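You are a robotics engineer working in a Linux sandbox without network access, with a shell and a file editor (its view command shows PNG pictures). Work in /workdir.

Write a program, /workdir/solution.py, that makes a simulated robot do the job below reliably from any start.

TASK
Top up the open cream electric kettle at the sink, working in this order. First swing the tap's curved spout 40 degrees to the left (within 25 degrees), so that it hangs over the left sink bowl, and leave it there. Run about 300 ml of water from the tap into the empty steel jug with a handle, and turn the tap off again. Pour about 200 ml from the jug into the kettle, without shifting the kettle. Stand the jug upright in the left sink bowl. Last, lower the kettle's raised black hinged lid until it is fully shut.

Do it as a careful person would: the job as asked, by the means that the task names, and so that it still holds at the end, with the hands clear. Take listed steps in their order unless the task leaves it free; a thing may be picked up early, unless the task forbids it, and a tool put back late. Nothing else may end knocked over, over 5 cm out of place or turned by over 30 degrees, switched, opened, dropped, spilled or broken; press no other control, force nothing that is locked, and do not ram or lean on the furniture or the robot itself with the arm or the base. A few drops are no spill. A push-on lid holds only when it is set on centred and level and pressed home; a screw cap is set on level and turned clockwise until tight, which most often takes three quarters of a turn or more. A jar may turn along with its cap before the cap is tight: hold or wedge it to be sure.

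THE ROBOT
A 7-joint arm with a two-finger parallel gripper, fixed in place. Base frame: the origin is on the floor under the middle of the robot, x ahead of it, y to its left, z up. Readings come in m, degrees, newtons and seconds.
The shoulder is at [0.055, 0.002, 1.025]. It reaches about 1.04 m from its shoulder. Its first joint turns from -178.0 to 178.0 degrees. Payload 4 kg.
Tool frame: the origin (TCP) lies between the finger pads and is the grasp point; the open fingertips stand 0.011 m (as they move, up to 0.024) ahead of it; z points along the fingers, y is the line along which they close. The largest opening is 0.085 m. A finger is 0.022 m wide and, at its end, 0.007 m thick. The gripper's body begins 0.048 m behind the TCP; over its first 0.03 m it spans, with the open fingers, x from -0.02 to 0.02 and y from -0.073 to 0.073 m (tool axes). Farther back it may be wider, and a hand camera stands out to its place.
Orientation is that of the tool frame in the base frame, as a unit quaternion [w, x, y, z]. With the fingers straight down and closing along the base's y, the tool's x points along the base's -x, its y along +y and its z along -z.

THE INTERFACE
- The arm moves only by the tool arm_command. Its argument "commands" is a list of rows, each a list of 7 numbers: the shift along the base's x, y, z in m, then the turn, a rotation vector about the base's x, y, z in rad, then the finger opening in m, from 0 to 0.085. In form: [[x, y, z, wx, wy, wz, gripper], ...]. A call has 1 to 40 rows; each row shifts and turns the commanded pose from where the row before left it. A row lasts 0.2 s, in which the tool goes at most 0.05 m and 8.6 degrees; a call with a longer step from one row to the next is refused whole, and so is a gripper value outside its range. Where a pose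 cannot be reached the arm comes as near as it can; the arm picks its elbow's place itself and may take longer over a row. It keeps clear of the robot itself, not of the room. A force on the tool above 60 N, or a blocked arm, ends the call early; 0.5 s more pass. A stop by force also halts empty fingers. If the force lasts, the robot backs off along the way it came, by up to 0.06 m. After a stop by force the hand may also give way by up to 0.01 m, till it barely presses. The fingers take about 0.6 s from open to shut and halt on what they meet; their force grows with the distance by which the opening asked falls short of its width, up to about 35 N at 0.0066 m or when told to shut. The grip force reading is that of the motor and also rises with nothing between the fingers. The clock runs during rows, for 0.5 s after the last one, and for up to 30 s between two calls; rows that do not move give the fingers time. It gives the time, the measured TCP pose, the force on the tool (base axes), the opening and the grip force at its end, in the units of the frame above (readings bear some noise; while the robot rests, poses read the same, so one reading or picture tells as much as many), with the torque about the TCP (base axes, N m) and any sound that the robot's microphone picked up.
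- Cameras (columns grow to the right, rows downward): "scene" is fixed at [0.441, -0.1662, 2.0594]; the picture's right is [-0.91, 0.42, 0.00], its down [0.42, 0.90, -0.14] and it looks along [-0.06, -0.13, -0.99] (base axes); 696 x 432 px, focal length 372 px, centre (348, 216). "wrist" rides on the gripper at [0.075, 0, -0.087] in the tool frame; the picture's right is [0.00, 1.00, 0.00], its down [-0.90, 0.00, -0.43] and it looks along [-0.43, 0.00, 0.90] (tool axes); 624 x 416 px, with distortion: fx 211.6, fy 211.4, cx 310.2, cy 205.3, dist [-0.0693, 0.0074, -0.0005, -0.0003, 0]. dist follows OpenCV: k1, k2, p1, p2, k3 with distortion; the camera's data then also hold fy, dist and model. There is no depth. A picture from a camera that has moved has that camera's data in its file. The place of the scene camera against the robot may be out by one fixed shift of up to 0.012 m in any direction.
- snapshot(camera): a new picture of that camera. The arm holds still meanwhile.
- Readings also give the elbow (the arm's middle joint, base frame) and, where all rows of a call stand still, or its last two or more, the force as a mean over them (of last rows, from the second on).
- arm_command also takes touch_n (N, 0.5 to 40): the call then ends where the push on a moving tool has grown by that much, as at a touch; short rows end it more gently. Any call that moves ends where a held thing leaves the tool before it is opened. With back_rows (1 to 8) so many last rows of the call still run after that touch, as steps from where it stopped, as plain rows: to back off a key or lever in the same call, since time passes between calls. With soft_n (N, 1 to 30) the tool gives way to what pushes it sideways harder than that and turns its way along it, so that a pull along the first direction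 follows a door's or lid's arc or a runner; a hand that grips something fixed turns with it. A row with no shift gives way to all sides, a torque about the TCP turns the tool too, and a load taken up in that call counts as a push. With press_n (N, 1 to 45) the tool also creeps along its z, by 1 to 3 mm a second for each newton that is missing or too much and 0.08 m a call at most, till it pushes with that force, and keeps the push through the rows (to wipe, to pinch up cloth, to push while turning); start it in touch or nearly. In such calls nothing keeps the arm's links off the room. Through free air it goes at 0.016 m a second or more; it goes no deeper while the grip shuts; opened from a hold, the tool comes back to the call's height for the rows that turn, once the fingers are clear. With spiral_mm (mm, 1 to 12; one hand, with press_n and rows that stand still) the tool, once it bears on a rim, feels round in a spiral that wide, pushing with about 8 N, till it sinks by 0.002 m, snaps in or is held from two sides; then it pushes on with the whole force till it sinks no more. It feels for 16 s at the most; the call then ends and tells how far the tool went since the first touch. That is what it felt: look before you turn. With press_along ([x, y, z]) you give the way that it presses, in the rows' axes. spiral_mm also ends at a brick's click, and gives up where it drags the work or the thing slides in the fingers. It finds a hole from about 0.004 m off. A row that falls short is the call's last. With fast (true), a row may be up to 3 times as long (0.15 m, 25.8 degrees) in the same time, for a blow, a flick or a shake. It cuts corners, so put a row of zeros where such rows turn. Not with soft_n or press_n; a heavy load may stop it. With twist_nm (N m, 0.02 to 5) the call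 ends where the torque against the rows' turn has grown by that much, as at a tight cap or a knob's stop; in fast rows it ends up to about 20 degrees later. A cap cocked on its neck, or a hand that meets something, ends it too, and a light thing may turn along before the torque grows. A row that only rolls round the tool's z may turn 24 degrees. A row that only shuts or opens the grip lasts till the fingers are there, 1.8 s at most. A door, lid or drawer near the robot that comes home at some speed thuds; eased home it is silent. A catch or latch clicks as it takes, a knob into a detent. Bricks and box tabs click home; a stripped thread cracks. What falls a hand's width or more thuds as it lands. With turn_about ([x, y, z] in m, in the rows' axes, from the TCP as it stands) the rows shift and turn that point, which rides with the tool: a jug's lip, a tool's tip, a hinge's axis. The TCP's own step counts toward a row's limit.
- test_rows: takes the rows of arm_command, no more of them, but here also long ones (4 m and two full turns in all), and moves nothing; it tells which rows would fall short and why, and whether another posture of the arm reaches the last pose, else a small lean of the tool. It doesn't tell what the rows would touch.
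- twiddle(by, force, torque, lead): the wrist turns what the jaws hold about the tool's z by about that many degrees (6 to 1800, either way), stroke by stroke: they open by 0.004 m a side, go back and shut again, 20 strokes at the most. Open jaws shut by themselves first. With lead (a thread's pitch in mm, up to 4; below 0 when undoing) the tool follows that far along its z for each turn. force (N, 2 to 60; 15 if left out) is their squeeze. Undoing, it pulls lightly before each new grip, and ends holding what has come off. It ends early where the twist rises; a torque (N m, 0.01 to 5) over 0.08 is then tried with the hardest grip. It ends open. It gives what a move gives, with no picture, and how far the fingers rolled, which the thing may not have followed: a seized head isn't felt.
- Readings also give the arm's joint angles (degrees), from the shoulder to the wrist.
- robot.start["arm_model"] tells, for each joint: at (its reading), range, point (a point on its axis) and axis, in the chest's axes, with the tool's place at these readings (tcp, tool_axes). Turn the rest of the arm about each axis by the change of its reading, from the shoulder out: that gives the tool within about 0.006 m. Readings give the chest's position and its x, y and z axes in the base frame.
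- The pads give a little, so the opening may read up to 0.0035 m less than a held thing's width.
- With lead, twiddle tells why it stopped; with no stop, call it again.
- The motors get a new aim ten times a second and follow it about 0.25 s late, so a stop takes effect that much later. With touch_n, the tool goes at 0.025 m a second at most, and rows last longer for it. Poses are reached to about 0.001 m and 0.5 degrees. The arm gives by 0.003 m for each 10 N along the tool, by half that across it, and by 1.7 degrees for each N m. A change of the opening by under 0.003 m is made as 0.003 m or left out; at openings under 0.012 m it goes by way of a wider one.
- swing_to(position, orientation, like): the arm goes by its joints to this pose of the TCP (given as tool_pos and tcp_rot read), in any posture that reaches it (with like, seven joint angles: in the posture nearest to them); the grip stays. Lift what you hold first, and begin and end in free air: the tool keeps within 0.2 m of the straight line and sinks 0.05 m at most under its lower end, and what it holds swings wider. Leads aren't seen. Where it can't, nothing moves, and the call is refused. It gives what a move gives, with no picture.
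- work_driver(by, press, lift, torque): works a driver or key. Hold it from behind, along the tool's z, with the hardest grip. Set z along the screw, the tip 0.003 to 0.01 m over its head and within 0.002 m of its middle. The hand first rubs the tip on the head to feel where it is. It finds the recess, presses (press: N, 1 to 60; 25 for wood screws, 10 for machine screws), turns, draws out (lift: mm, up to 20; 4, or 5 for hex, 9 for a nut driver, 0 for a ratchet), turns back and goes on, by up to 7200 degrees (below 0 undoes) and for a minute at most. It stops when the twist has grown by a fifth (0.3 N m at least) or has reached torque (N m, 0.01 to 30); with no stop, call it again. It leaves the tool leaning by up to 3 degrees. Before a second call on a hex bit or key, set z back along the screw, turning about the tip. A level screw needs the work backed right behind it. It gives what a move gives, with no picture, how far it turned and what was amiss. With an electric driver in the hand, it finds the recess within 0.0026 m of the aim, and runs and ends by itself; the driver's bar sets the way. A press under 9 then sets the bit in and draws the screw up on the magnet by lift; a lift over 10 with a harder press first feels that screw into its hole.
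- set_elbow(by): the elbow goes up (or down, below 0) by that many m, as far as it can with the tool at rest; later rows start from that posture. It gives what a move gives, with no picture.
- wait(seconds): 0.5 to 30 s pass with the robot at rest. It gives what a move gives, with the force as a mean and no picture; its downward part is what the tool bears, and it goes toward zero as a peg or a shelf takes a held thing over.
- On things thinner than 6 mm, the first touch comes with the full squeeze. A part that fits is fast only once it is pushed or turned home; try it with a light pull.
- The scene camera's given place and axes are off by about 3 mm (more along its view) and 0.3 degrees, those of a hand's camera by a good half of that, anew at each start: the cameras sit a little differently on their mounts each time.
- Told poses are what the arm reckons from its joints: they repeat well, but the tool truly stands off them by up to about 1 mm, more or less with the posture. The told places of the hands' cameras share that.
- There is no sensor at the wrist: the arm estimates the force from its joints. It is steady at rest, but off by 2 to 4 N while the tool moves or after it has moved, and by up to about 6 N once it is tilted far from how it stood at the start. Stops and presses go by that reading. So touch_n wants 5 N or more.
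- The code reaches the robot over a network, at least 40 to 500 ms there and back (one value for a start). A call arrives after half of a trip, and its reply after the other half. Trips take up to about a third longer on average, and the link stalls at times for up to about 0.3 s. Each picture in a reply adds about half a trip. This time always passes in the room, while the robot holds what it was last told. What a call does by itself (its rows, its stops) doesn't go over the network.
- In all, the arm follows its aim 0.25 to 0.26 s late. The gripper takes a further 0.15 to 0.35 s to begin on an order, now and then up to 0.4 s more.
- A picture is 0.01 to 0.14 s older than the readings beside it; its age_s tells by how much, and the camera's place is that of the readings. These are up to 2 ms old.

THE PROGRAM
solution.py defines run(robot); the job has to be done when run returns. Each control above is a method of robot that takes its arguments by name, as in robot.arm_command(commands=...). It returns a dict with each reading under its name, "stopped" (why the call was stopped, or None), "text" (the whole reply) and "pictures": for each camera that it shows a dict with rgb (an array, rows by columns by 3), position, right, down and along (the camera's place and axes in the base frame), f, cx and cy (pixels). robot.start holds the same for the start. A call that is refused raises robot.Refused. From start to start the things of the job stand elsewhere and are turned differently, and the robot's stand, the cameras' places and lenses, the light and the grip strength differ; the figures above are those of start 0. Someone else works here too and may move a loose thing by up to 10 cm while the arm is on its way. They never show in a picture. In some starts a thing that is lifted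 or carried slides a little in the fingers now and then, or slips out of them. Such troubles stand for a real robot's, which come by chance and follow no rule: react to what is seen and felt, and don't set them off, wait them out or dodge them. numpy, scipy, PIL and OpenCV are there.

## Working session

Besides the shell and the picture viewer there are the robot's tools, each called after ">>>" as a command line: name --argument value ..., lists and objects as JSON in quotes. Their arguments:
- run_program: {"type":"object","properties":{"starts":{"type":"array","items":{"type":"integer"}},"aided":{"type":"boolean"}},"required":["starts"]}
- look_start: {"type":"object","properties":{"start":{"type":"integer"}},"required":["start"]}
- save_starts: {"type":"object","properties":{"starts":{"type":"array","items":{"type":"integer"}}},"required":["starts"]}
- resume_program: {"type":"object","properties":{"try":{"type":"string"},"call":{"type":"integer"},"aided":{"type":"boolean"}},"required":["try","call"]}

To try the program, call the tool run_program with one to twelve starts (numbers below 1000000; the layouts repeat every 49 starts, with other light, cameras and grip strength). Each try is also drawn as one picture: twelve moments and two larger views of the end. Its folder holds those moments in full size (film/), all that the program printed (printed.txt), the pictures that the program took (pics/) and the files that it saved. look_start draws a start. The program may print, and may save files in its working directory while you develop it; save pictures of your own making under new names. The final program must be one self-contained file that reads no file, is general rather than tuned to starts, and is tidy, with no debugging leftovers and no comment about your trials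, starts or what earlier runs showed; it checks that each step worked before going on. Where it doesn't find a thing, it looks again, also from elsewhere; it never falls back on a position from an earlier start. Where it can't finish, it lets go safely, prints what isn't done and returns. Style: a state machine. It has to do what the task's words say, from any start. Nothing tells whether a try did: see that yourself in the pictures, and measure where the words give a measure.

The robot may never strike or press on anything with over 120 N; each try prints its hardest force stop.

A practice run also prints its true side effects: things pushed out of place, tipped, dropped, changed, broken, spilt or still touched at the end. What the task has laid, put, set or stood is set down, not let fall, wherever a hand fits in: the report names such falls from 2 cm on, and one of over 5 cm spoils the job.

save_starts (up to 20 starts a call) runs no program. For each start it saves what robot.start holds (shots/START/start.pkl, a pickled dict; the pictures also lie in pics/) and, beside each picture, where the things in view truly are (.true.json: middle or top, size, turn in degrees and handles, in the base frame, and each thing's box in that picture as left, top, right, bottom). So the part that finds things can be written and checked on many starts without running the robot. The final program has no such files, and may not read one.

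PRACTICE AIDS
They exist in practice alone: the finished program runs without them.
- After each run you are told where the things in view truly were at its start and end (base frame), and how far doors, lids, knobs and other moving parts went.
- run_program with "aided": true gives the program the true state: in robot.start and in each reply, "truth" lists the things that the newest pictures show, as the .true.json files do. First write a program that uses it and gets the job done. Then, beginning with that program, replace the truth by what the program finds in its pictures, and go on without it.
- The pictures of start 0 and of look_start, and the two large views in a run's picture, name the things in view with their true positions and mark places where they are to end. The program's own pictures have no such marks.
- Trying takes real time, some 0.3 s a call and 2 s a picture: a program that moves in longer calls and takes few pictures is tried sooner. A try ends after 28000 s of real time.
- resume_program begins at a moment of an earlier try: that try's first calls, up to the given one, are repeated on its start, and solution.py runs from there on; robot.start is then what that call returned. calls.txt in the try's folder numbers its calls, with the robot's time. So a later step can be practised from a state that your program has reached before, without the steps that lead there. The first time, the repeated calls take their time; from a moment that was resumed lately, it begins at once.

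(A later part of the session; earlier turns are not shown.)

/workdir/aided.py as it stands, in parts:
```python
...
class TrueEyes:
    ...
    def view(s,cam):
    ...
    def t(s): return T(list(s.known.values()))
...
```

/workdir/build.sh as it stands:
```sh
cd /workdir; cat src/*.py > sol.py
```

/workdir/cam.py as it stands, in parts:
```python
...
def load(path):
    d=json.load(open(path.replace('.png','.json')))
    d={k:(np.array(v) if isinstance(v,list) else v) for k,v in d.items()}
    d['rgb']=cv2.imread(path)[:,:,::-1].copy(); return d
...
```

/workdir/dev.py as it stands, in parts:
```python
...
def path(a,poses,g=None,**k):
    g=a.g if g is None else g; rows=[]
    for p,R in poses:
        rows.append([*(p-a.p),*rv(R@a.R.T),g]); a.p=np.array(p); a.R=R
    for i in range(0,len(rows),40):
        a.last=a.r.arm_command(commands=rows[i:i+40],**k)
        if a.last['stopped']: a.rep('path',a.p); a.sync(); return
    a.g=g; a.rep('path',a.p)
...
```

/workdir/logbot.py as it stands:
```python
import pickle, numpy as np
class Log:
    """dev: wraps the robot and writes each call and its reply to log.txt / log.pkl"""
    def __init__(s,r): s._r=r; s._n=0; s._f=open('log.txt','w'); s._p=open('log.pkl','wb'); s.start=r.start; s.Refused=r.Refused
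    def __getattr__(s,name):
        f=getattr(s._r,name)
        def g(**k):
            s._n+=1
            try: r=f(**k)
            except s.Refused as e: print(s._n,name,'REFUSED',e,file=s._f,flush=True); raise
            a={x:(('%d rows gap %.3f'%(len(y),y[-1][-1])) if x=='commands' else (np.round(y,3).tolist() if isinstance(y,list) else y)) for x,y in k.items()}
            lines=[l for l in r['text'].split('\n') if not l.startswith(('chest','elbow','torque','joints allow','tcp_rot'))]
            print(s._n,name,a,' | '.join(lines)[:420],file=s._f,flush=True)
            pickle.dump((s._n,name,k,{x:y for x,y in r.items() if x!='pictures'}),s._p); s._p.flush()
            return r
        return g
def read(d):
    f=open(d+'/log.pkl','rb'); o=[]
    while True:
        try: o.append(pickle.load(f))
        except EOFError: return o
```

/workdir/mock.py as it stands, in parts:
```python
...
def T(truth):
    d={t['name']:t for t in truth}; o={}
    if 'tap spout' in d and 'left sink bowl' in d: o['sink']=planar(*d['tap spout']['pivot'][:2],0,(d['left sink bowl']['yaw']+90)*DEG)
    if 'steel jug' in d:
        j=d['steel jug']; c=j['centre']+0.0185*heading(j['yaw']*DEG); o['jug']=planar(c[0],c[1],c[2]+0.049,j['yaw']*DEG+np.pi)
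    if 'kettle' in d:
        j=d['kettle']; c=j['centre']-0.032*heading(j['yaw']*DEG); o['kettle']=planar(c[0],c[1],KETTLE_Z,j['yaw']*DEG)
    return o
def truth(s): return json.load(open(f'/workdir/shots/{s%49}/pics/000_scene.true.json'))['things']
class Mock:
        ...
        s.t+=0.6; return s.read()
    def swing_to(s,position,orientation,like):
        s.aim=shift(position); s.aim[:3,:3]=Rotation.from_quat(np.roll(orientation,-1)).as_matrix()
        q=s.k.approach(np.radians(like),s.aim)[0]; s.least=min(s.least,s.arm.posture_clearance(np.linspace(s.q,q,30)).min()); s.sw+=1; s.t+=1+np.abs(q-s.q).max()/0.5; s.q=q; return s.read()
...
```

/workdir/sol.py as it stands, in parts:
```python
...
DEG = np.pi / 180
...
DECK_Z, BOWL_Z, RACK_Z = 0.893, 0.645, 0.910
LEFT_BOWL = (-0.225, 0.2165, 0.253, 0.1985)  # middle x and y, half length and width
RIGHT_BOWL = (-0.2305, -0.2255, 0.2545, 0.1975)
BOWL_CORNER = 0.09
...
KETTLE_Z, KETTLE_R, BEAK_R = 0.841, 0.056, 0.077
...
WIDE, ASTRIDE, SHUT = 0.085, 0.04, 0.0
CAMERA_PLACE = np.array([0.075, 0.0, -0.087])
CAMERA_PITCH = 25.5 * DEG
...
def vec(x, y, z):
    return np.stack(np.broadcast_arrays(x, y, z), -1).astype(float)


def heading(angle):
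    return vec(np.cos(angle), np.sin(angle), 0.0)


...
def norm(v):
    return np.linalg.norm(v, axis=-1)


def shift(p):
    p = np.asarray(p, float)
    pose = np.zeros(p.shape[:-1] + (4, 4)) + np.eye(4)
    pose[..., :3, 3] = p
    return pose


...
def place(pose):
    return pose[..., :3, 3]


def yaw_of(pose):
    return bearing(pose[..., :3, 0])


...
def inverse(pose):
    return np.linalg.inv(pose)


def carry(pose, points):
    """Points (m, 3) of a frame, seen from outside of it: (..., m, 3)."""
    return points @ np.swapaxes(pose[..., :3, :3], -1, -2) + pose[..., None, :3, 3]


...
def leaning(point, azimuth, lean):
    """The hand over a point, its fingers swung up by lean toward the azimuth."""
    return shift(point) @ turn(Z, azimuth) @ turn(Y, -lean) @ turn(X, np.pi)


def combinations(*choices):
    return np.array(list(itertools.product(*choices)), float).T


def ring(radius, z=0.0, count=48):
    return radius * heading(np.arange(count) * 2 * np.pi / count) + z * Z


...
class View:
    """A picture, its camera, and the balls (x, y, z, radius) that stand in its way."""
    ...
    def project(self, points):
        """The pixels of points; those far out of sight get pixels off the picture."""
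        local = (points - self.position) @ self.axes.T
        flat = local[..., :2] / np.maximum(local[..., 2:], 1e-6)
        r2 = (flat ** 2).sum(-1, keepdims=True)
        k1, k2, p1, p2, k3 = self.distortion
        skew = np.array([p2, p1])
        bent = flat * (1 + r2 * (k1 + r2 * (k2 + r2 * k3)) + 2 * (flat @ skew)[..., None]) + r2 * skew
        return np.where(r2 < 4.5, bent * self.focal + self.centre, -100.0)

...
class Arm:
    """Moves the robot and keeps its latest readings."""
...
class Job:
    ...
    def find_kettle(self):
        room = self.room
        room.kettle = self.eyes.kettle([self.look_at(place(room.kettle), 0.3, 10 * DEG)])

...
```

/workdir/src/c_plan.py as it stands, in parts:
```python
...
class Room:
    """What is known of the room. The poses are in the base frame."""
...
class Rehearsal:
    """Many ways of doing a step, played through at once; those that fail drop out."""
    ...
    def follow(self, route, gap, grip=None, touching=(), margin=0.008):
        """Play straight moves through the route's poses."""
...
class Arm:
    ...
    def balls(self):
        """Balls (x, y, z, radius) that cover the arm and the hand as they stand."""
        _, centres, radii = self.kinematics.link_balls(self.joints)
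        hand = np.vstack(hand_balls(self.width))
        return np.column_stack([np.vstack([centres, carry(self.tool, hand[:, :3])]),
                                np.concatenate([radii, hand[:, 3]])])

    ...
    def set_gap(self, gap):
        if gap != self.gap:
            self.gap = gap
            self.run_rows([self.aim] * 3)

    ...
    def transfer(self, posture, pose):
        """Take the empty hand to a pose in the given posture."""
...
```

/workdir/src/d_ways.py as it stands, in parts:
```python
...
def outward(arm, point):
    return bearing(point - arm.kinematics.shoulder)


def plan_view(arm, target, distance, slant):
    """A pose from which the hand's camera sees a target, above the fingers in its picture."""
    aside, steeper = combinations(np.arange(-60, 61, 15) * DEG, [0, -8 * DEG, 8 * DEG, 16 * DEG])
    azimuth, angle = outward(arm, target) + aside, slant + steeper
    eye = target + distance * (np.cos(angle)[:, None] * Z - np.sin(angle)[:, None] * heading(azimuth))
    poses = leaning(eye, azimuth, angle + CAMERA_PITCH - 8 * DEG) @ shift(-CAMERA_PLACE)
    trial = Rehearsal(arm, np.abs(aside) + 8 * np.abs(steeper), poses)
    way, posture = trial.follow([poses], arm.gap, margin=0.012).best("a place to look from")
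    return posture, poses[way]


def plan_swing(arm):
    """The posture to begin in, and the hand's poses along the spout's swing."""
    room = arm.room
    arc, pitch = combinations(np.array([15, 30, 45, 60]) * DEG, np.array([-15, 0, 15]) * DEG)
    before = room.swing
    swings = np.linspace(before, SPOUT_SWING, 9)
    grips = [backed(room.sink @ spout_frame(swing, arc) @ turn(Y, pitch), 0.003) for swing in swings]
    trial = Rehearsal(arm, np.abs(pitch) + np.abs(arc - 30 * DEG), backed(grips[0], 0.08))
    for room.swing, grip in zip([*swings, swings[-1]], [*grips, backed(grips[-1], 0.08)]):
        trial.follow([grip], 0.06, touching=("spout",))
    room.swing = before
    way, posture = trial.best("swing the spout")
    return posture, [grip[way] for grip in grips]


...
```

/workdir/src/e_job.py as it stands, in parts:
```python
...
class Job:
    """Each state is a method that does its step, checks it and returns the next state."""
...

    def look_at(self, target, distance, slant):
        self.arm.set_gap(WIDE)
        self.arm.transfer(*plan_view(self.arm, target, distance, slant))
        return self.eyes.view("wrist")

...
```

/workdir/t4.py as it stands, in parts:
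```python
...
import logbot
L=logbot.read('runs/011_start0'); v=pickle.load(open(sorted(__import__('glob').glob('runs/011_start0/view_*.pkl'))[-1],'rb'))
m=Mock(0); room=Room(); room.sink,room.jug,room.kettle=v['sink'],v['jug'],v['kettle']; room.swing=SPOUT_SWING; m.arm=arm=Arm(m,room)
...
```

>>> run_program --starts '[12,46,1]' --aided true

```text
start 12: the program ran to its end; ended at 311 s after 134 calls; force stops 0; side effects: none; picture: runs/012_start12/film.png
truly, at the start (base frame, m): tap spout middle [0.425, -0.549, 1.193], turned to 0.0 degrees (shut 0.0, open 75.0); steel jug middle [0.683, 0.0, 0.96], turned 61.0 degrees; kettle middle [0.137, -0.518, 0.743], turned -128.0 degrees; left sink bowl top [0.438, -0.276, 0.645], turned -135.0 degrees; kettle lid middle [0.124, -0.535, 0.901], turned to 81.8 degrees (shut 0.0, open 82.0)
truly, at the end (base frame, m): tap spout middle [0.485, -0.528, 1.193], turned to -39.8 degrees (shut 0.0, open 75.0); steel jug middle [0.445, -0.31, 0.695], turned 45.0 degrees; kettle middle [0.137, -0.518, 0.743], turned -128.0 degrees; left sink bowl top [0.438, -0.276, 0.645], turned -135.0 degrees; kettle lid middle [0.155, -0.496, 0.844], turned to -0.0 degrees (shut 0.0, open 82.0); kettle switch middle [0.046, -0.477, 0.667], turned to 0.0 degrees (shut 0.0, open 14.0); tap lever middle [0.44, -0.606, 0.967], turned to -0.0 degrees (shut 0.0, open 50.0); spray head middle [0.49, -0.398, 1.056], turned to 9.9 degrees (shut 0.0, open 30.0)
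truly, parts that move: tap spout turns from 0 (shut) to 75 (open) degrees: 0 at the start, -39.8 to 0.2 on the way, -39.8 at the end; kettle lid turns from 0 (shut) to 82 (open) degrees: 81.8 at the start, -0 to 81.8 on the way, -0 at the end; spray head turns from 0 (shut) to 30 (open) degrees: 10 at the start, 9.9 to 10 on the way, 9.9 at the end; tap lever turns from 0 (shut) to 50 (open) degrees: 0 at the start, 0 to 0 on the way, -0 at the end; teal tongs arm turns from -3 (shut) to 4 (open) degrees: -3 at the start, -3 to -3 on the way, -3 at the end; tongs arm turns from 0 (shut) to 20 (open) degrees: -0 at the start, -0 to -0 on the way, -0 at the end; kettle switch turns from 0 (shut) to 14 (open) degrees: 0 at the start, 0 to 0 on the way, 0 at the end
lever 0.01 [1.6, -5.2, 1.6]
lever back [1.5, -7.2, 1.0] None
lever shut True [-0.2, -4.3, 1.8] [ 0.    -0.002  0.   ]
dose 1.2362748868293167 expected 170.0 volume 170.0
lever 0.01 [0.1, -4.8, 2.9]
lever back [2.4, -8.0, 0.4] None
lever shut True [1.3, -4.1, 1.2] [ 0.001 -0.002  0.   ]
dose 0.9453866781635952 expected 300.0 volume 300.0
pour: [ 4.734 -3.305  0.092  0.06   0.     0.03 ] vs lid -61.35392500774129
lid now 81.8
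lid now 81.8
lid now 81.8
lid 2 [0.4, -0.9, 0.0]
lid now -0.0
lid 4 [1.3, -0.6, -0.1]
lid now -0.0
lid 6 [0.5, -1.3, -0.3]
lid now -0.0
lid 8 [1.6, -1.6, -1.1]
lid now -0.0
lid 10 [-0.4, -0.9, 0.0]
lid pressed True [1.1, -1.0, 0.8] 0.033299999999999996 [[1.0, 0.0, 0.0], [0.0, 1.0, 0.0], [0.0, 0.0, 1.0]]
stopped in row 9: the force on the tool changed by as much as was asked; the commanded pose now lies on the row's line, as far along as the tool got
lid now -0.0

start 46: the program ran to its end; ended at 298 s after 132 calls; force stops 0; side effects: none; picture: runs/012_start46/film.png
truly, at the start (base frame, m): tap spout middle [0.46, -0.584, 1.193], turned to 0.0 degrees (shut 0.0, open 75.0); steel jug middle [0.738, -0.06, 0.96], turned 77.0 degrees; kettle middle [0.297, -0.666, 0.743], turned -125.0 degrees; left sink bowl top [0.474, -0.311, 0.645], turned -135.0 degrees; kettle lid middle [0.286, -0.685, 0.901], turned to 81.8 degrees (shut 0.0, open 82.0)
truly, at the end (base frame, m): tap spout middle [0.521, -0.563, 1.193], turned to -39.8 degrees (shut 0.0, open 75.0); steel jug middle [0.486, -0.347, 0.695], turned 62.0 degrees; kettle middle [0.297, -0.666, 0.743], turned -125.0 degrees; left sink bowl top [0.474, -0.311, 0.645], turned -135.0 degrees; kettle lid middle [0.314, -0.644, 0.844], turned to -0.0 degrees (shut 0.0, open 82.0); kettle switch middle [0.204, -0.631, 0.667], turned to 0.0 degrees (shut 0.0, open 14.0); tap lever middle [0.476, -0.641, 0.967], turned to -0.0 degrees (shut 0.0, open 50.0); washing-up liquid bottle middle [0.448, -0.807, 1.01], turned -129.0 degrees; spray head middle [0.526, -0.433, 1.056], turned to 10.0 degrees (shut 0.0, open 30.0); bottle cap middle [0.448, -0.807, 1.13], turned -129.0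 degrees
truly, parts that move: tap spout turns from 0 (shut) to 75 (open) degrees: 0 at the start, -39.8 to 0 on the way, -39.8 at the end; kettle lid turns from 0 (shut) to 82 (open) degrees: 81.8 at the start, -0 to 81.8 on the way, -0 at the end; spray head turns from 0 (shut) to 30 (open) degrees: 10 at the start, 10 to 10 on the way, 10 at the end; teal tongs arm turns from -3 (shut) to 4 (open) degrees: -3 at the start, -3 to -3 on the way, -3 at the end; tap lever turns from 0 (shut) to 50 (open) degrees: 0 at the start, 0 to 0 on the way, -0 at the end; tongs arm turns from 0 (shut) to 20 (open) degrees: -0 at the start, -0 to -0 on the way, -0 at the end; kettle switch turns from 0 (shut) to 14 (open) degrees: 0 at the start, 0 to 0 on the way, 0 at the end
lever 0.01 [-0.4, -6.9, 1.4]
lever back [1.2, -10.4, -0.5] None
lever shut True [-0.2, -3.6, -1.2] [ 0.    -0.002  0.   ]
dose 1.2362748868293167 expected 170.0 volume 170.0
lever 0.01 [0.1, -4.2, 0.6]
lever back [0.3, -11.7, -0.7] None
lever shut True [0.3, -4.3, -1.6] [ 0.    -0.002  0.   ]
dose 0.9453866781635952 expected 300.0 volume 300.0
pour: [ 2.237 -2.541  0.107  0.06   0.003  0.054] vs lid -20.585561637214102
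lid now 81.8
lid now 81.8
lid now 81.8
lid 2 [1.9, -0.7, -1.8]
lid now 78.4
lid 4 [-0.6, -2.4, -1.6]
lid now -0.0
lid 6 [-0.9, -0.2, 1.5]
lid now -0.0
lid 8 [1.2, -2.0, 1.7]
lid now -0.0
lid 10 [0.3, -0.9, 1.2]
lid pressed True [1.3, 1.1, 4.6] 0.03290000000000004 [[1.0, 0.0, 0.0], [0.0, 1.0, 0.0], [0.0, 0.0, 1.0]]
stopped in row 9: the force on the tool changed by as much as was asked; the commanded pose now lies on the row's line, as far along as the tool got
lid now -0.0

start 1: the program ran to its end; ended at 306 s after 131 calls; force stops 0; side effects: none; picture: runs/012_start1/film.png
truly, at the start (base frame, m): tap spout middle [0.425, -0.549, 1.193], turned to 0.0 degrees (shut 0.0, open 75.0); steel jug middle [0.718, 0.027, 0.96], turned -146.0 degrees; kettle middle [0.138, -0.66, 0.743], turned 99.0 degrees; left sink bowl top [0.438, -0.276, 0.645], turned -135.0 degrees; kettle lid middle [0.134, -0.639, 0.901], turned to 81.8 degrees (shut 0.0, open 82.0)
truly, at the end (base frame, m): tap spout middle [0.485, -0.528, 1.193], turned to -39.6 degrees (shut 0.0, open 75.0); steel jug middle [0.476, -0.296, 0.695], turned -178.0 degrees; kettle middle [0.138, -0.66, 0.743], turned 99.0 degrees; left sink bowl top [0.438, -0.276, 0.645], turned -135.0 degrees; kettle lid middle [0.142, -0.688, 0.844], turned to -0.0 degrees (shut 0.0, open 82.0); kettle switch middle [0.23, -0.62, 0.667], turned to 0.0 degrees (shut 0.0, open 14.0); tap lever middle [0.44, -0.606, 0.967], turned to -0.0 degrees (shut 0.0, open 50.0); washing-up liquid bottle middle [0.46, -0.724, 1.01], turned -129.0 degrees; bottle cap middle [0.46, -0.724, 1.13], turned -129.0 degrees; spray head middle [0.489, -0.398, 1.056], turned to 9.9 degrees (shut 0.0,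 open 30.0)
truly, parts that move: tap spout turns from 0 (shut) to 75 (open) degrees: 0 at the start, -39.6 to 0.2 on the way, -39.6 at the end; kettle lid turns from 0 (shut) to 82 (open) degrees: 81.8 at the start, -0 to 81.8 on the way, -0 at the end; spray head turns from 0 (shut) to 30 (open) degrees: 10 at the start, 9.9 to 10 on the way, 9.9 at the end; tap lever turns from 0 (shut) to 50 (open) degrees: 0 at the start, 0 to 0 on the way, -0 at the end; teal tongs arm turns from -3 (shut) to 4 (open) degrees: -3 at the start, -3 to -3 on the way, -3 at the end; tongs arm turns from 0 (shut) to 20 (open) degrees: -0 at the start, -0 to -0 on the way, -0 at the end; kettle switch turns from 0 (shut) to 14 (open) degrees: 0 at the start, 0 to 0 on the way, 0 at the end
lever 0.0101 [1.8, -1.9, 4.2]
lever back [2.6, -5.4, 2.3] None
lever shut True [2.7, -4.1, 1.8] [ 0.    -0.003 -0.   ]
dose 1.2362748868293167 expected 170.0 volume 170.0
lever 0.0101 [2.9, -1.1, 2.5]
lever back [3.1, -7.0, 3.2] None
lever shut True [4.4, -5.0, 4.0] [ 0.001 -0.003  0.   ]
dose 0.9453866781635952 expected 300.0 volume 300.0
pour: [3.266 2.427 0.057 0.065 0.    0.06 ] vs lid 40.06737660178319
lid now 81.8
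lid now 81.8
lid now 81.8
lid 2 [0.3, 0.3, -1.4]
lid now 75.8
lid 4 [-1.6, 0.2, 0.7]
lid now -0.0
lid 6 [0.1, 1.3, 0.3]
lid now -0.0
lid 8 [0.1, -0.5, 1.4]
lid now -0.0
lid 10 [1.0, 0.0, 1.7]
lid pressed True [1.1, 1.0, 3.8] 0.03370000000000006 .0, 0.0], [0.0, 1.0, -0.0001], [0.0, 0.0001, 1.0]]
stopped in row 10: the force on the tool changed by as much as was asked; the commanded pose now lies on the row's line, as far along as the tool got
lid now -0.0
```

```bash
cd /workdir && grep -a -o -i "[^|]*\(sound\|heard\|thud\|click\)[^|]*" runs/012_*/log.txt; cat > ds.py <<'E'
import glob,pickle,sys,numpy as np,cv2
sys.path.insert(0,'/workdir')
import sol
from sol import *
from mock import T
np.set_printoptions(precision=4,suppress=True,linewidth=200)
def views(pat,tag=None,cam=None):
    for f in sorted(glob.glob('/workdir/runs/'+pat+'/view_*.pkl')):
        d=pickle.load(open(f,'rb')); d['name']=f.split('runs/')[1].replace('_start','_').replace('/view_',':')[:-4]
        if (tag is None or any(d['tag'].endswith(t) for t in tag.split('|'))) and (cam is None or d['cam']==cam):
            d['v']=sol.View(d['pic'],d['balls']); d['T']=T(list(d['known'].values())); yield d
def sheet(ims,labels=None,cols=4,scale=1,out='/workdir/v/m.png',gamma=1):
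    o=[]
    for k,im in enumerate(ims):
        if im.ndim==2: im=np.dstack([im]*3)
        im=np.ascontiguousarray((255*(np.clip(im,0,255)/255.)**gamma).astype(np.uint8)[:,:,::-1])
        if scale!=1: im=cv2.resize(im,None,fx=scale,fy=scale,interpolation=cv2.INTER_AREA if scale<1 else cv2.INTER_CUBIC)
        if labels: cv2.putText(im,labels[k],(3,13),0,0.45,(0,255,255),1)
        o.append(im)
    h=max(i.shape[0] for i in o); w=max(i.shape[1] for i in o); M=np.zeros((h*((len(o)+cols-1)//cols),w*cols,3),np.uint8)
    for k,i in enumerate(o): M[k//cols*h:k//cols*h+i.shape[0],k%cols*w:k%cols*w+i.shape[1]]=i
    cv2.imwrite(out,M)
def draw(v,pts,im=None,col=(0,255,0),s=1):
    im=np.ascontiguousarray(v.rgb.copy()) if im is None else im
    for p in v.project(pts.reshape(-1,3)): cv2.circle(im,(int(round(((p[0]+.5)*s-.5)*16)),int(round(((p[1]+.5)*s-.5)*16))),6,col,-1,cv2.LINE_AA,4)
    return im
E
python3 - <<'E'
from ds import *
D=list(views('012_start46'))
for d in D: print(d['name'],d['tag'],d['time'],end='; ')
sheet([d['v'].rgb for d in D if d['cam']=='wrist'][:24],[d['name']+' '+d['tag'][-22:] for d in D if d['cam']=='wrist'],cols=5,scale=0.62,gamma=0.8)
E
```

```text
runs/012_start1/log.txt: heard: click
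runs/012_start12/log.txt: heard: click
runs/012_start46/log.txt: heard: click
012_46:01 survey.look_at 9.3; 012_46:02 survey.look_at 13.4; 012_46:03 check_jug.look_at 38.7; 012_46:04 fetch_jug.pick_up 44.4; 012_46:05 fetch_jug.pick_up.check_grip 52.9; 012_46:06 place_jug.check_grip 60.7; 012_46:07 check_jug.look_at 73.4; 012_46:08 check_jug.look_at 116.0; 012_46:09 check_jug.look_at 157.4; 012_46:10 take_jug.find_kettle.look_at 167.7; 012_46:11 take_jug.pick_up 183.2; 012_46:12 take_jug.pick_up.check_grip 190.9; 012_46:13 pour.carry_jug.check_grip 196.0; 012_46:14 pour 196.0; 012_46:15 pour.carry_jug.check_grip 203.7; 012_46:16 pour.check_grip 208.5; 012_46:17 pour 212.3; 012_46:18 pour 216.1; 012_46:19 pour 220.0; 012_46:20 pour 222.8; 012_46:21 pour.check_grip 228.9; 012_46:22 place_jug.check_grip 239.6; 012_46:23 check_jug.look_at 253.8; 012_46:24 shut_lid.find_kettle.look_at 262.8; 012_46:25 shut_lid 271.0; 012_46:26 shut_lid 275.3; 012_46:27 shut_lid 277.4; 012_46:28 shut_lid 279.4; 012_46:29 shut_lid 281.4; 012_46:30 shut_lid 283.5; 012_46:31 shut_lid.look_at 297.7; 
```

View /workdir/v/m.png

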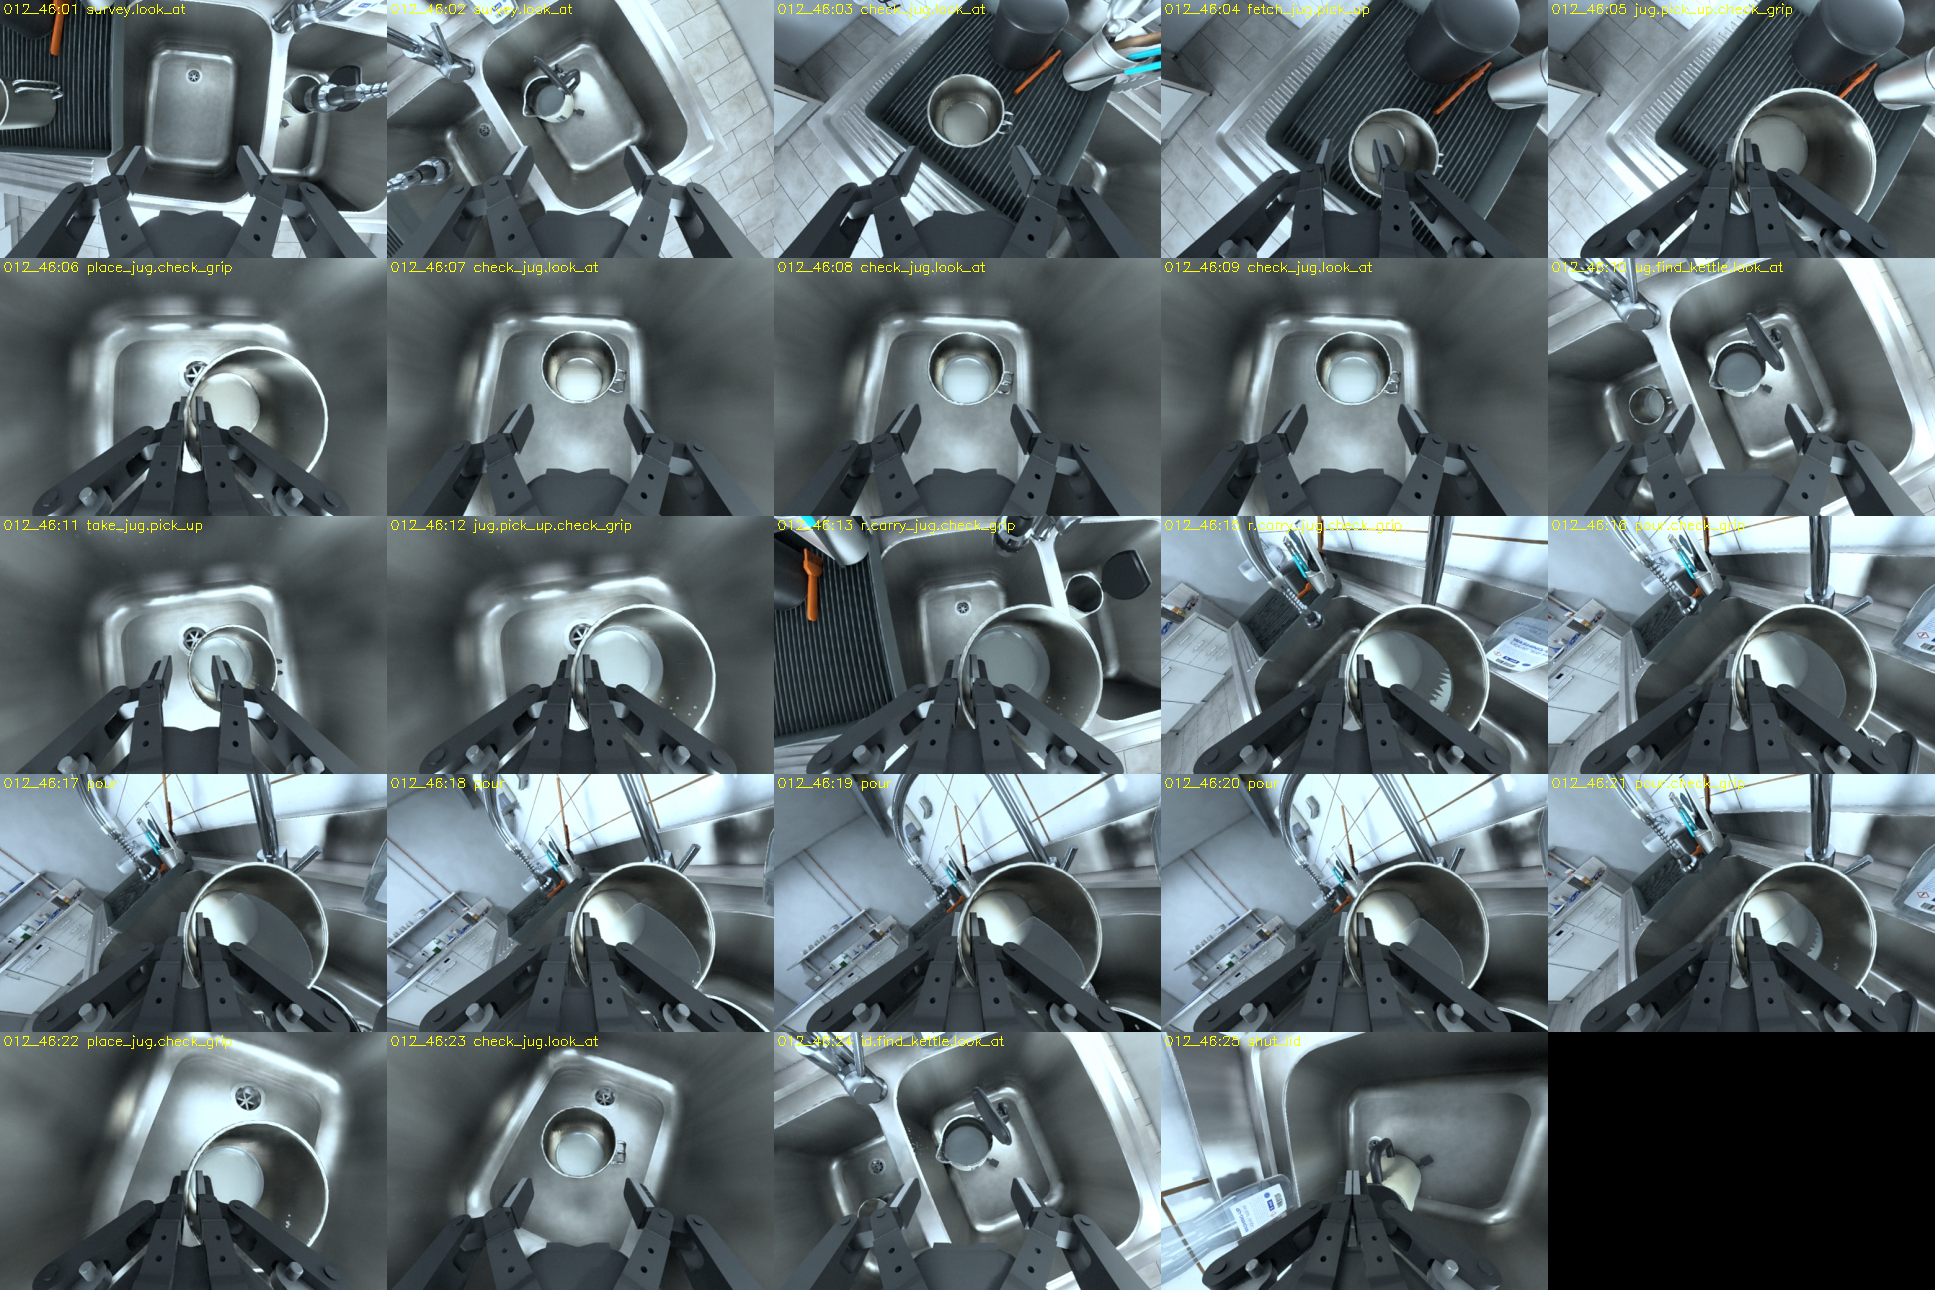

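```bash
cd /workdir && python3 - <<'E'
from ds import *
def crop(v,p,h):
    u=v.project(p); return cv2.getRectSubPix(v.rgb,(2*h,2*h),tuple(map(float,u)))
ims=[];lab=[]
for r in ('012_start46','012_start12','012_start1'):
    for d in list(views(r,'check_jug.look_at'))[1:]:
        ims.append(crop(d['v'],place(d['T']['jug']),75)); lab.append(d['name'])
    d=list(views(r,'shut_lid.find_kettle.look_at'))[0]; ims.append(crop(d['v'],place(d['T']['kettle'])+[0,0,.02],75)); lab.append(d['name'])
    d=list(views(r,'shut_lid.look_at'))[0]; ims.append(crop(d['v'],place(d['T']['kettle']),75)); lab.append(d['name'])
sheet(ims,lab,cols=6,scale=2.15,gamma=0.7)
E
```

```text
(no output)
```

View /workdir/v/m.png

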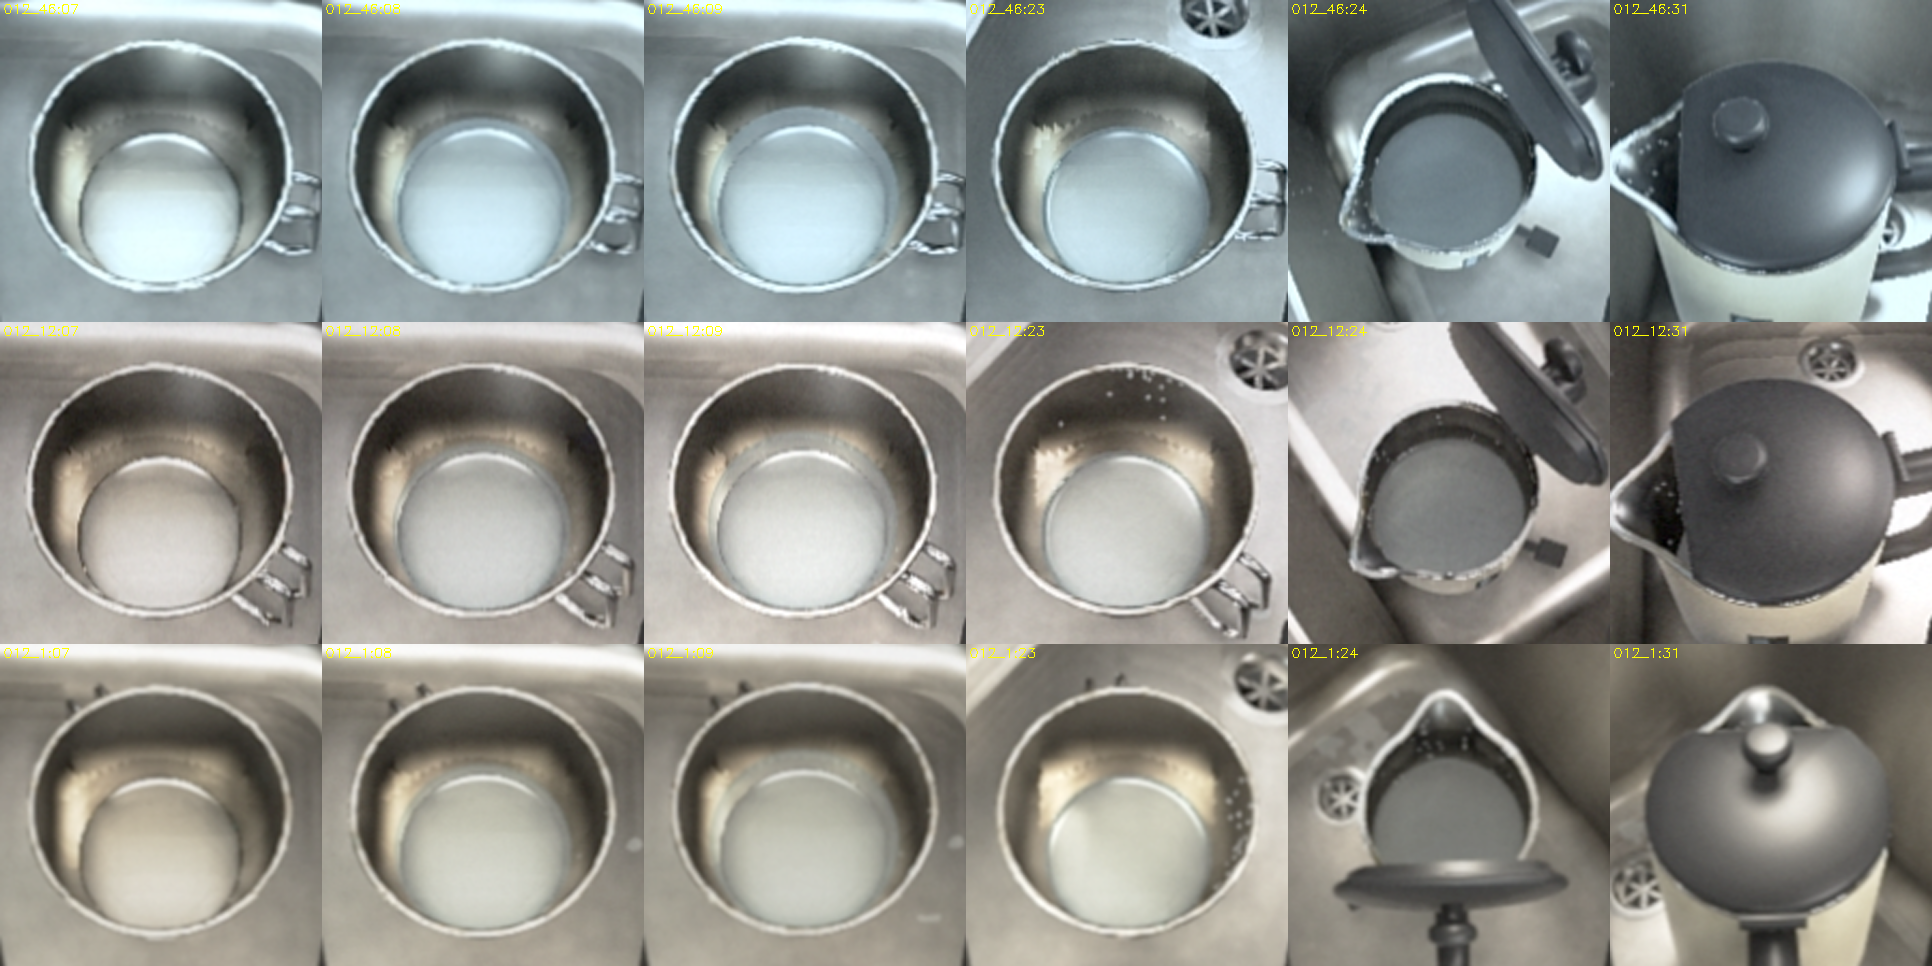

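```bash
cd /workdir
cat > src/b_see.py <<'E'
# ---------------------------------------------------------------- pictures

class View:
    """A picture and its camera. What the balls (x, y, z, radius) hide is blanked out."""

    def __init__(self, picture, balls):
        self.rgb = np.asarray(picture["rgb"])
        self.position = np.array(picture["position"])
        self.axes = np.array([picture["right"], picture["down"], picture["along"]])
        self.focal = np.array([picture["f"], picture.get("fy", picture["f"])])
        self.centre = np.array([picture["cx"], picture["cy"]])
        self.distortion = np.array(picture.get("dist", np.zeros(5)), float)
        self.light = np.log(self.rgb.astype(np.float32) + 12)
        self.light[self.hidden(balls)] = np.nan
        self.grey = self.light.mean(-1)

    def hidden(self, balls):
        pixels = np.indices(self.rgb.shape[:2])[::-1].reshape(2, -1).T
        flat = cv2.undistortPoints(((pixels - self.centre) / self.focal)[:, None], np.eye(3),
                                   self.distortion)[:, 0]
        rays = vec(*flat.T, 1.0) @ self.axes
        rays /= norm(rays)[:, None]
        hidden = np.zeros(len(rays), bool)
        for toward, radius in zip(balls[:, :3] - self.position, balls[:, 3]):
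            if norm(toward) > radius + 0.012:
                hidden |= rays @ toward > np.sqrt(toward @ toward - radius ** 2)
        return hidden.reshape(self.rgb.shape[:2])

    def project(self, points):
        """The pixels of points; those far out of sight get pixels off the picture."""
        x, y, z = np.moveaxis((points - self.position) @ self.axes.T, -1, 0)
        x, y = x / np.maximum(z, 1e-6), y / np.maximum(z, 1e-6)
        r2 = x * x + y * y
        k1, k2, p1, p2, k3 = self.distortion
        scale = 1 + r2 * (k1 + r2 * (k2 + r2 * k3)) + 2 * (p2 * x + p1 * y)
        bent = np.stack([x * scale + p2 * r2, y * scale + p1 * r2], -1)
        return np.where(r2[..., None] < 4.5, bent * self.focal + self.centre, -100.0)

    def read(self, image, points):
        pixels = np.moveaxis(self.project(points), -1, 0)
        return ndimage.map_coordinates(image, pixels[::-1], order=1, cval=np.nan)

    def pixel_size(self, point):
        return norm(point - self.position) / self.focal[0]


class Outline:
    """A line on a thing, with probes on it and just inside and outside of it."""

    def __init__(self, points, normals):
        self.points, self.normals = points, normals

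    def contrasts(self, view, poses, width):
        """How much brighter the line is than its inside and than its outside, from -1 to 1."""
        probes = self.points + np.array([-width, 0, width])[:, None, None] * self.normals
        light = view.read(view.grey, carry(poses, probes.reshape(-1, 3)))
        inside, on, outside = np.split(light, 3, -1)
        return inside, on, outside


def saturate(contrast, scale=0.2):
    return contrast / (np.abs(contrast) + scale)


def support(evidence, doubt=0.3):
    """The mean of the probes that are in sight, discounted where these are few."""
    seen = np.isfinite(evidence).sum(-1)
    return np.nansum(evidence, -1) / (seen + doubt * (evidence.shape[-1] - seen))


def fit(score, guesses, steps, rounds=9):
    """The best of the guesses, refined by ever smaller random steps, and its score."""
    random = np.random.default_rng(0)
    for size in 0.65 ** np.arange(rounds + 1):
        scores = np.concatenate([score(part) for part in np.array_split(guesses, len(guesses) // 3000 + 1)])
        best = guesses[np.argsort(-scores)[:20]]
        guesses = np.vstack([best, np.repeat(best, 20, 0) + random.normal(0, size, (400, len(steps))) * steps])
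    return best.mean(0) if False else best[0], scores.max()


def bowl_outline(bowl, count):
    """Points along a bowl's rim, and the outward normals there."""
    middle, half = np.array(bowl[:2]), np.array(bowl[2:]) - BOWL_CORNER
    normals = ring(1.0, count=64)
    corners = vec(*(middle + half * np.sign(normals[:, :2] + 1e-9 * heading(np.arange(64) * np.pi / 32 + 0.01)[:, :2])).T, DECK_Z)
    dense = np.hstack([corners + BOWL_CORNER * normals, normals])
    dense = np.vstack([dense, dense[:1]])
    marks = np.concatenate([[0], np.cumsum(norm(np.diff(dense[:, :3], axis=0)))])
    even = np.array([np.interp(np.linspace(0, marks[-1], count, endpoint=False), marks, column) for column in dense.T]).T
    return even[:, :3], even[:, 3:]


E
sh build.sh; python3 - <<'E'
from ds import *
D=[d for d in views('01[012]*','survey.look_at')]
print([d['name'] for d in D])
ims=[]
for d in D:
    v=d['v']; S=d['T']['sink']; rows=[]
    for b in (LEFT_BOWL,RIGHT_BOWL):
        p,n=bowl_outline(b,400); off=np.arange(-0.02,0.02,0.0005)
        P=carry(S,(p[None]+off[:,None,None]*n[None]).reshape(-1,3)).reshape(len(off),-1,3)
        g=np.exp(v.read(v.grey,P))-12; g[40,::6]=255; rows.append(np.nan_to_num(g))
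    ims.append(np.hstack(rows))
sheet(ims[2:],None,cols=1,scale=2)
E
```

```text
['010_1:01', '010_1:02', '011_0:01', '011_0:02', '012_1:01', '012_1:02', '012_12:01', '012_12:02', '012_46:01', '012_46:02']
```

View /workdir/v/m.png

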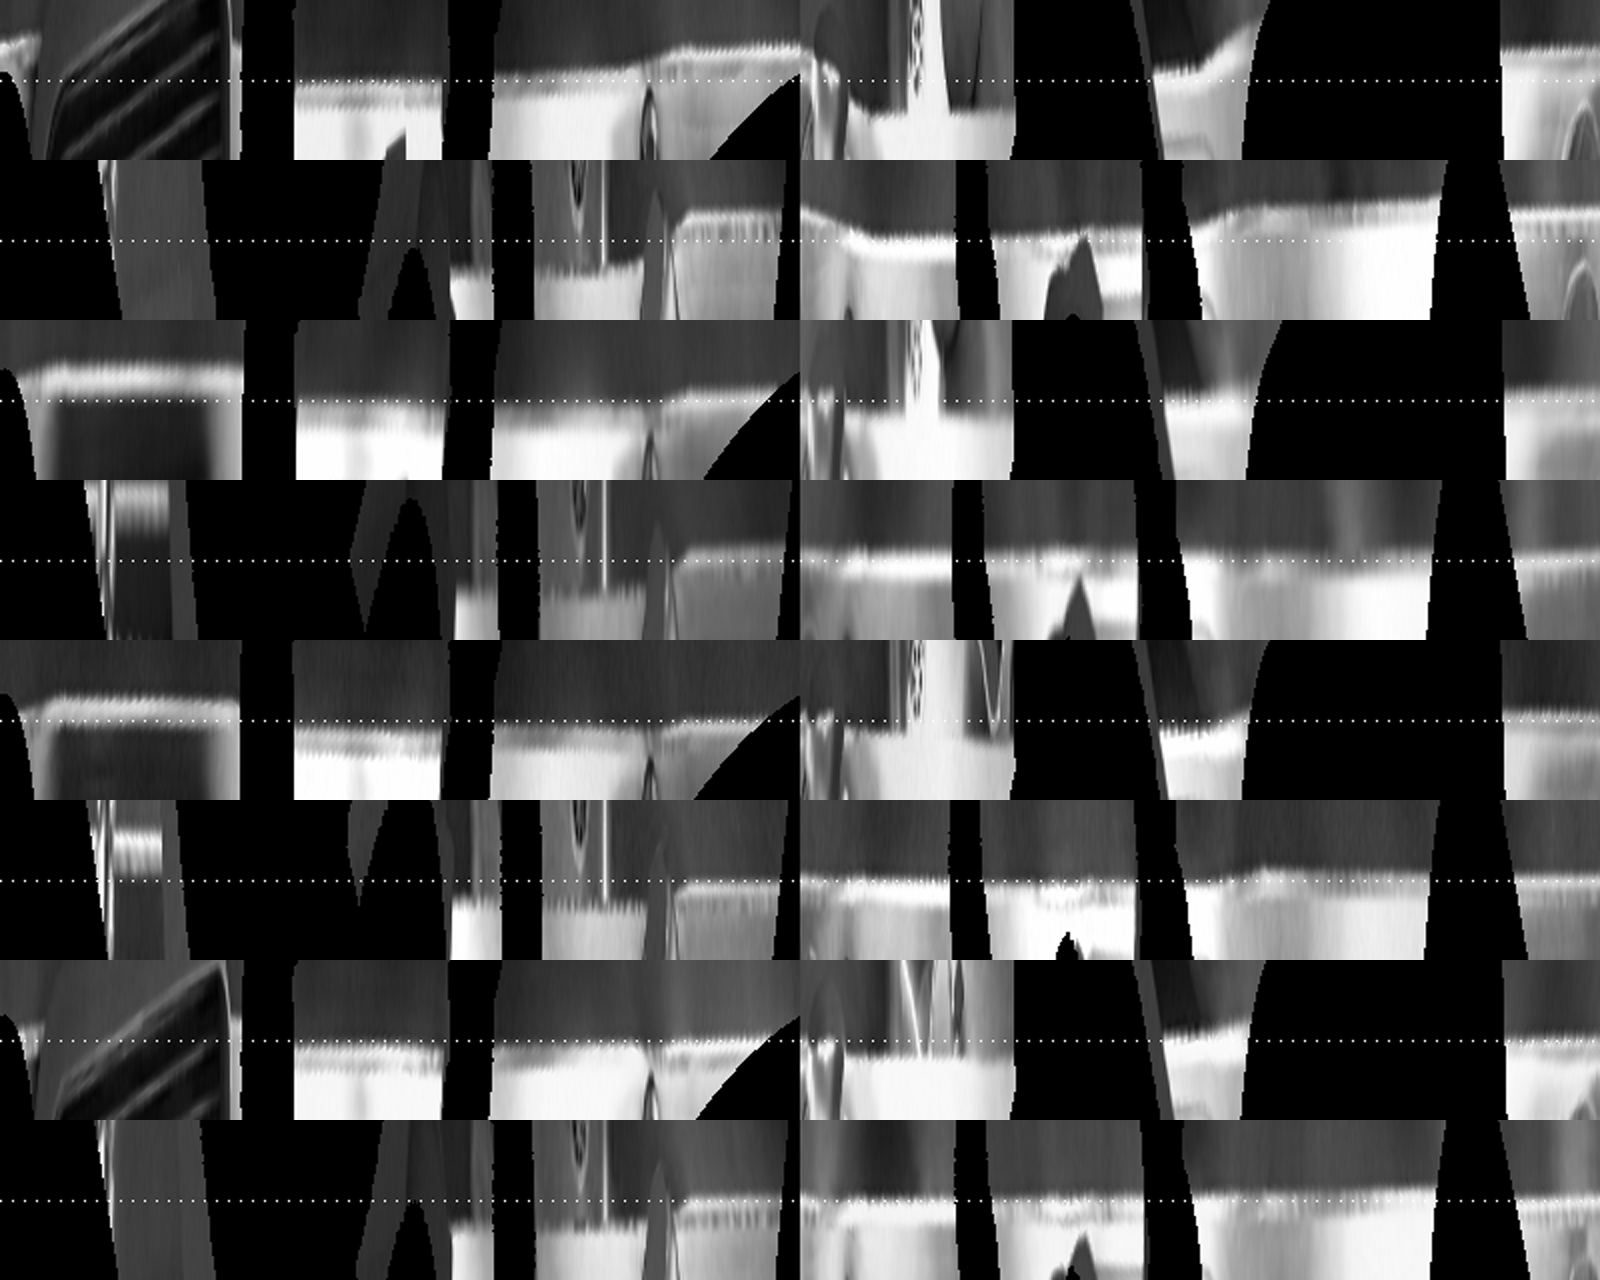

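```bash
cd /workdir && python3 - <<'E'
s=open('src/d_ways.py').read()
a=s.index('def plan_view'); b=s.index('def plan_swing')
s=s[:a]+'''def plan_view(arm, target, distance, slant, azimuth=None, high=8 * DEG):
    """A pose from which the hand's camera sees a target, so high above its picture's middle."""
    aside, steeper = combinations(np.arange(-60, 61, 15) * DEG, [0, -8 * DEG, 8 * DEG, 16 * DEG])
    azimuth = (outward(arm, target) if azimuth is None else azimuth) + aside
    angle = slant + steeper
    eye = target + distance * (np.cos(angle)[:, None] * Z - np.sin(angle)[:, None] * heading(azimuth))
    poses = leaning(eye, azimuth, angle + CAMERA_PITCH - high) @ shift(-CAMERA_PLACE)
    trial = Rehearsal(arm, 1.5 * np.abs(aside) + 8 * np.abs(steeper), poses)
    way, posture = trial.follow([poses], arm.gap, margin=0.012).best("a place to look from")
    return posture, poses[way]


'''+s[b:]
open('src/d_ways.py','w').write(s)
s=open('src/e_job.py').read()
s=s.replace('''    def look_at(self, target, distance, slant):
        self.arm.set_gap(WIDE)
        self.arm.transfer(*plan_view(self.arm, target, distance, slant))''','''    def look_at(self, target, distance, slant, **options):
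        self.arm.set_gap(WIDE)
        self.arm.transfer(*plan_view(self.arm, target, distance, slant, **options))''')
open('src/e_job.py','w').write(s)
E
sh build.sh; cat > t3.py <<'E'
from mock import *
for k in range(0,49,3):
    m=Mock(k); room=Room(); t=T(truth(k)); room.sink=t['sink']; m.arm=arm=Arm(m,room); o=[]
    for (x,y),az in [((-0.24,0.17),-40),((-0.24,-0.19),50)]:
        q,p=plan_view(arm,place(room.sink@shift([x,y,0.86])),0.36,5*DEG,yaw_of(room.sink)+az*DEG,high=0.)
        arm.transfer(q,p); l=inverse(room.sink)@p; o+=[place(l@shift(CAMERA_PLACE)),round(yaw_of(l)/DEG),round(m.t)]
    print(k,*o)
E
python3 t3.py
cat > solution.py <<'E'
import sys; sys.path.insert(0,'/workdir')
from aided import *
def run(robot):
    j=sol.Job(Log(robot)); room=j.room; t=j.eyes.t(); room.sink,room.jug,room.kettle=t['sink'],t['jug'],t['kettle']
    def rack(): j.look_at(place(room.jug),0.25,0.0)
    def left(): j.look_at(place(room.sink@shift([-0.24,0.17,0.86])),0.36,5*DEG,azimuth=yaw_of(room.sink)-40*DEG,high=0.)
    def right(): j.look_at(place(room.sink@shift([-0.24,-0.19,0.86])),0.36,5*DEG,azimuth=yaw_of(room.sink)+50*DEG,high=0.)
    def kettle(): j.look_at(place(room.kettle),0.27,0.0)
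    rack(); left(); right(); kettle()
E
```

```text
0 [-0.264  0.19   1.219] -40 6 [-0.266 -0.208  1.219] 35 13
3 [-0.264  0.19   1.219] -40 6 [-0.266 -0.208  1.219] 35 13
6 [-0.264  0.19   1.219] -40 9 [-0.26  -0.214  1.219] 50 17
9 [-0.264  0.19   1.219] -40 6 [-0.266 -0.208  1.219] 35 13
12 [-0.264  0.19   1.219] -40 9 [-0.26  -0.214  1.219] 50 17
15 [-0.264  0.19   1.219] -40 9 [-0.266 -0.208  1.219] 35 17
18 [-0.264  0.19   1.219] -40 9 [-0.266 -0.208  1.219] 35 16
21 [-0.264  0.19   1.219] -40 5 [-0.266 -0.208  1.219] 35 12
24 [-0.264  0.19   1.219] -40 9 [-0.266 -0.208  1.219] 35 16
27 [-0.264  0.19   1.219] -40 5 [-0.266 -0.208  1.219] 35 12
30 [-0.264  0.19   1.219] -40 8 [-0.266 -0.208  1.219] 35 16
33 [-0.264  0.19   1.219] -40 9 [-0.266 -0.208  1.219] 35 16
36 [-0.264  0.19   1.219] -40 6 [-0.26  -0.214  1.219] 50 14
39 [-0.264  0.19   1.219] -40 6 [-0.26  -0.214  1.219] 50 14
42 [-0.264  0.19   1.219] -40 9 [-0.266 -0.208  1.219] 35 17
45 [-0.264  0.19   1.219] -40 7 [-0.26  -0.214  1.219] 50 14
48 [-0.264  0.19   1.219] -40 10 [-0.26  -0.214  1.219] 50 20
```

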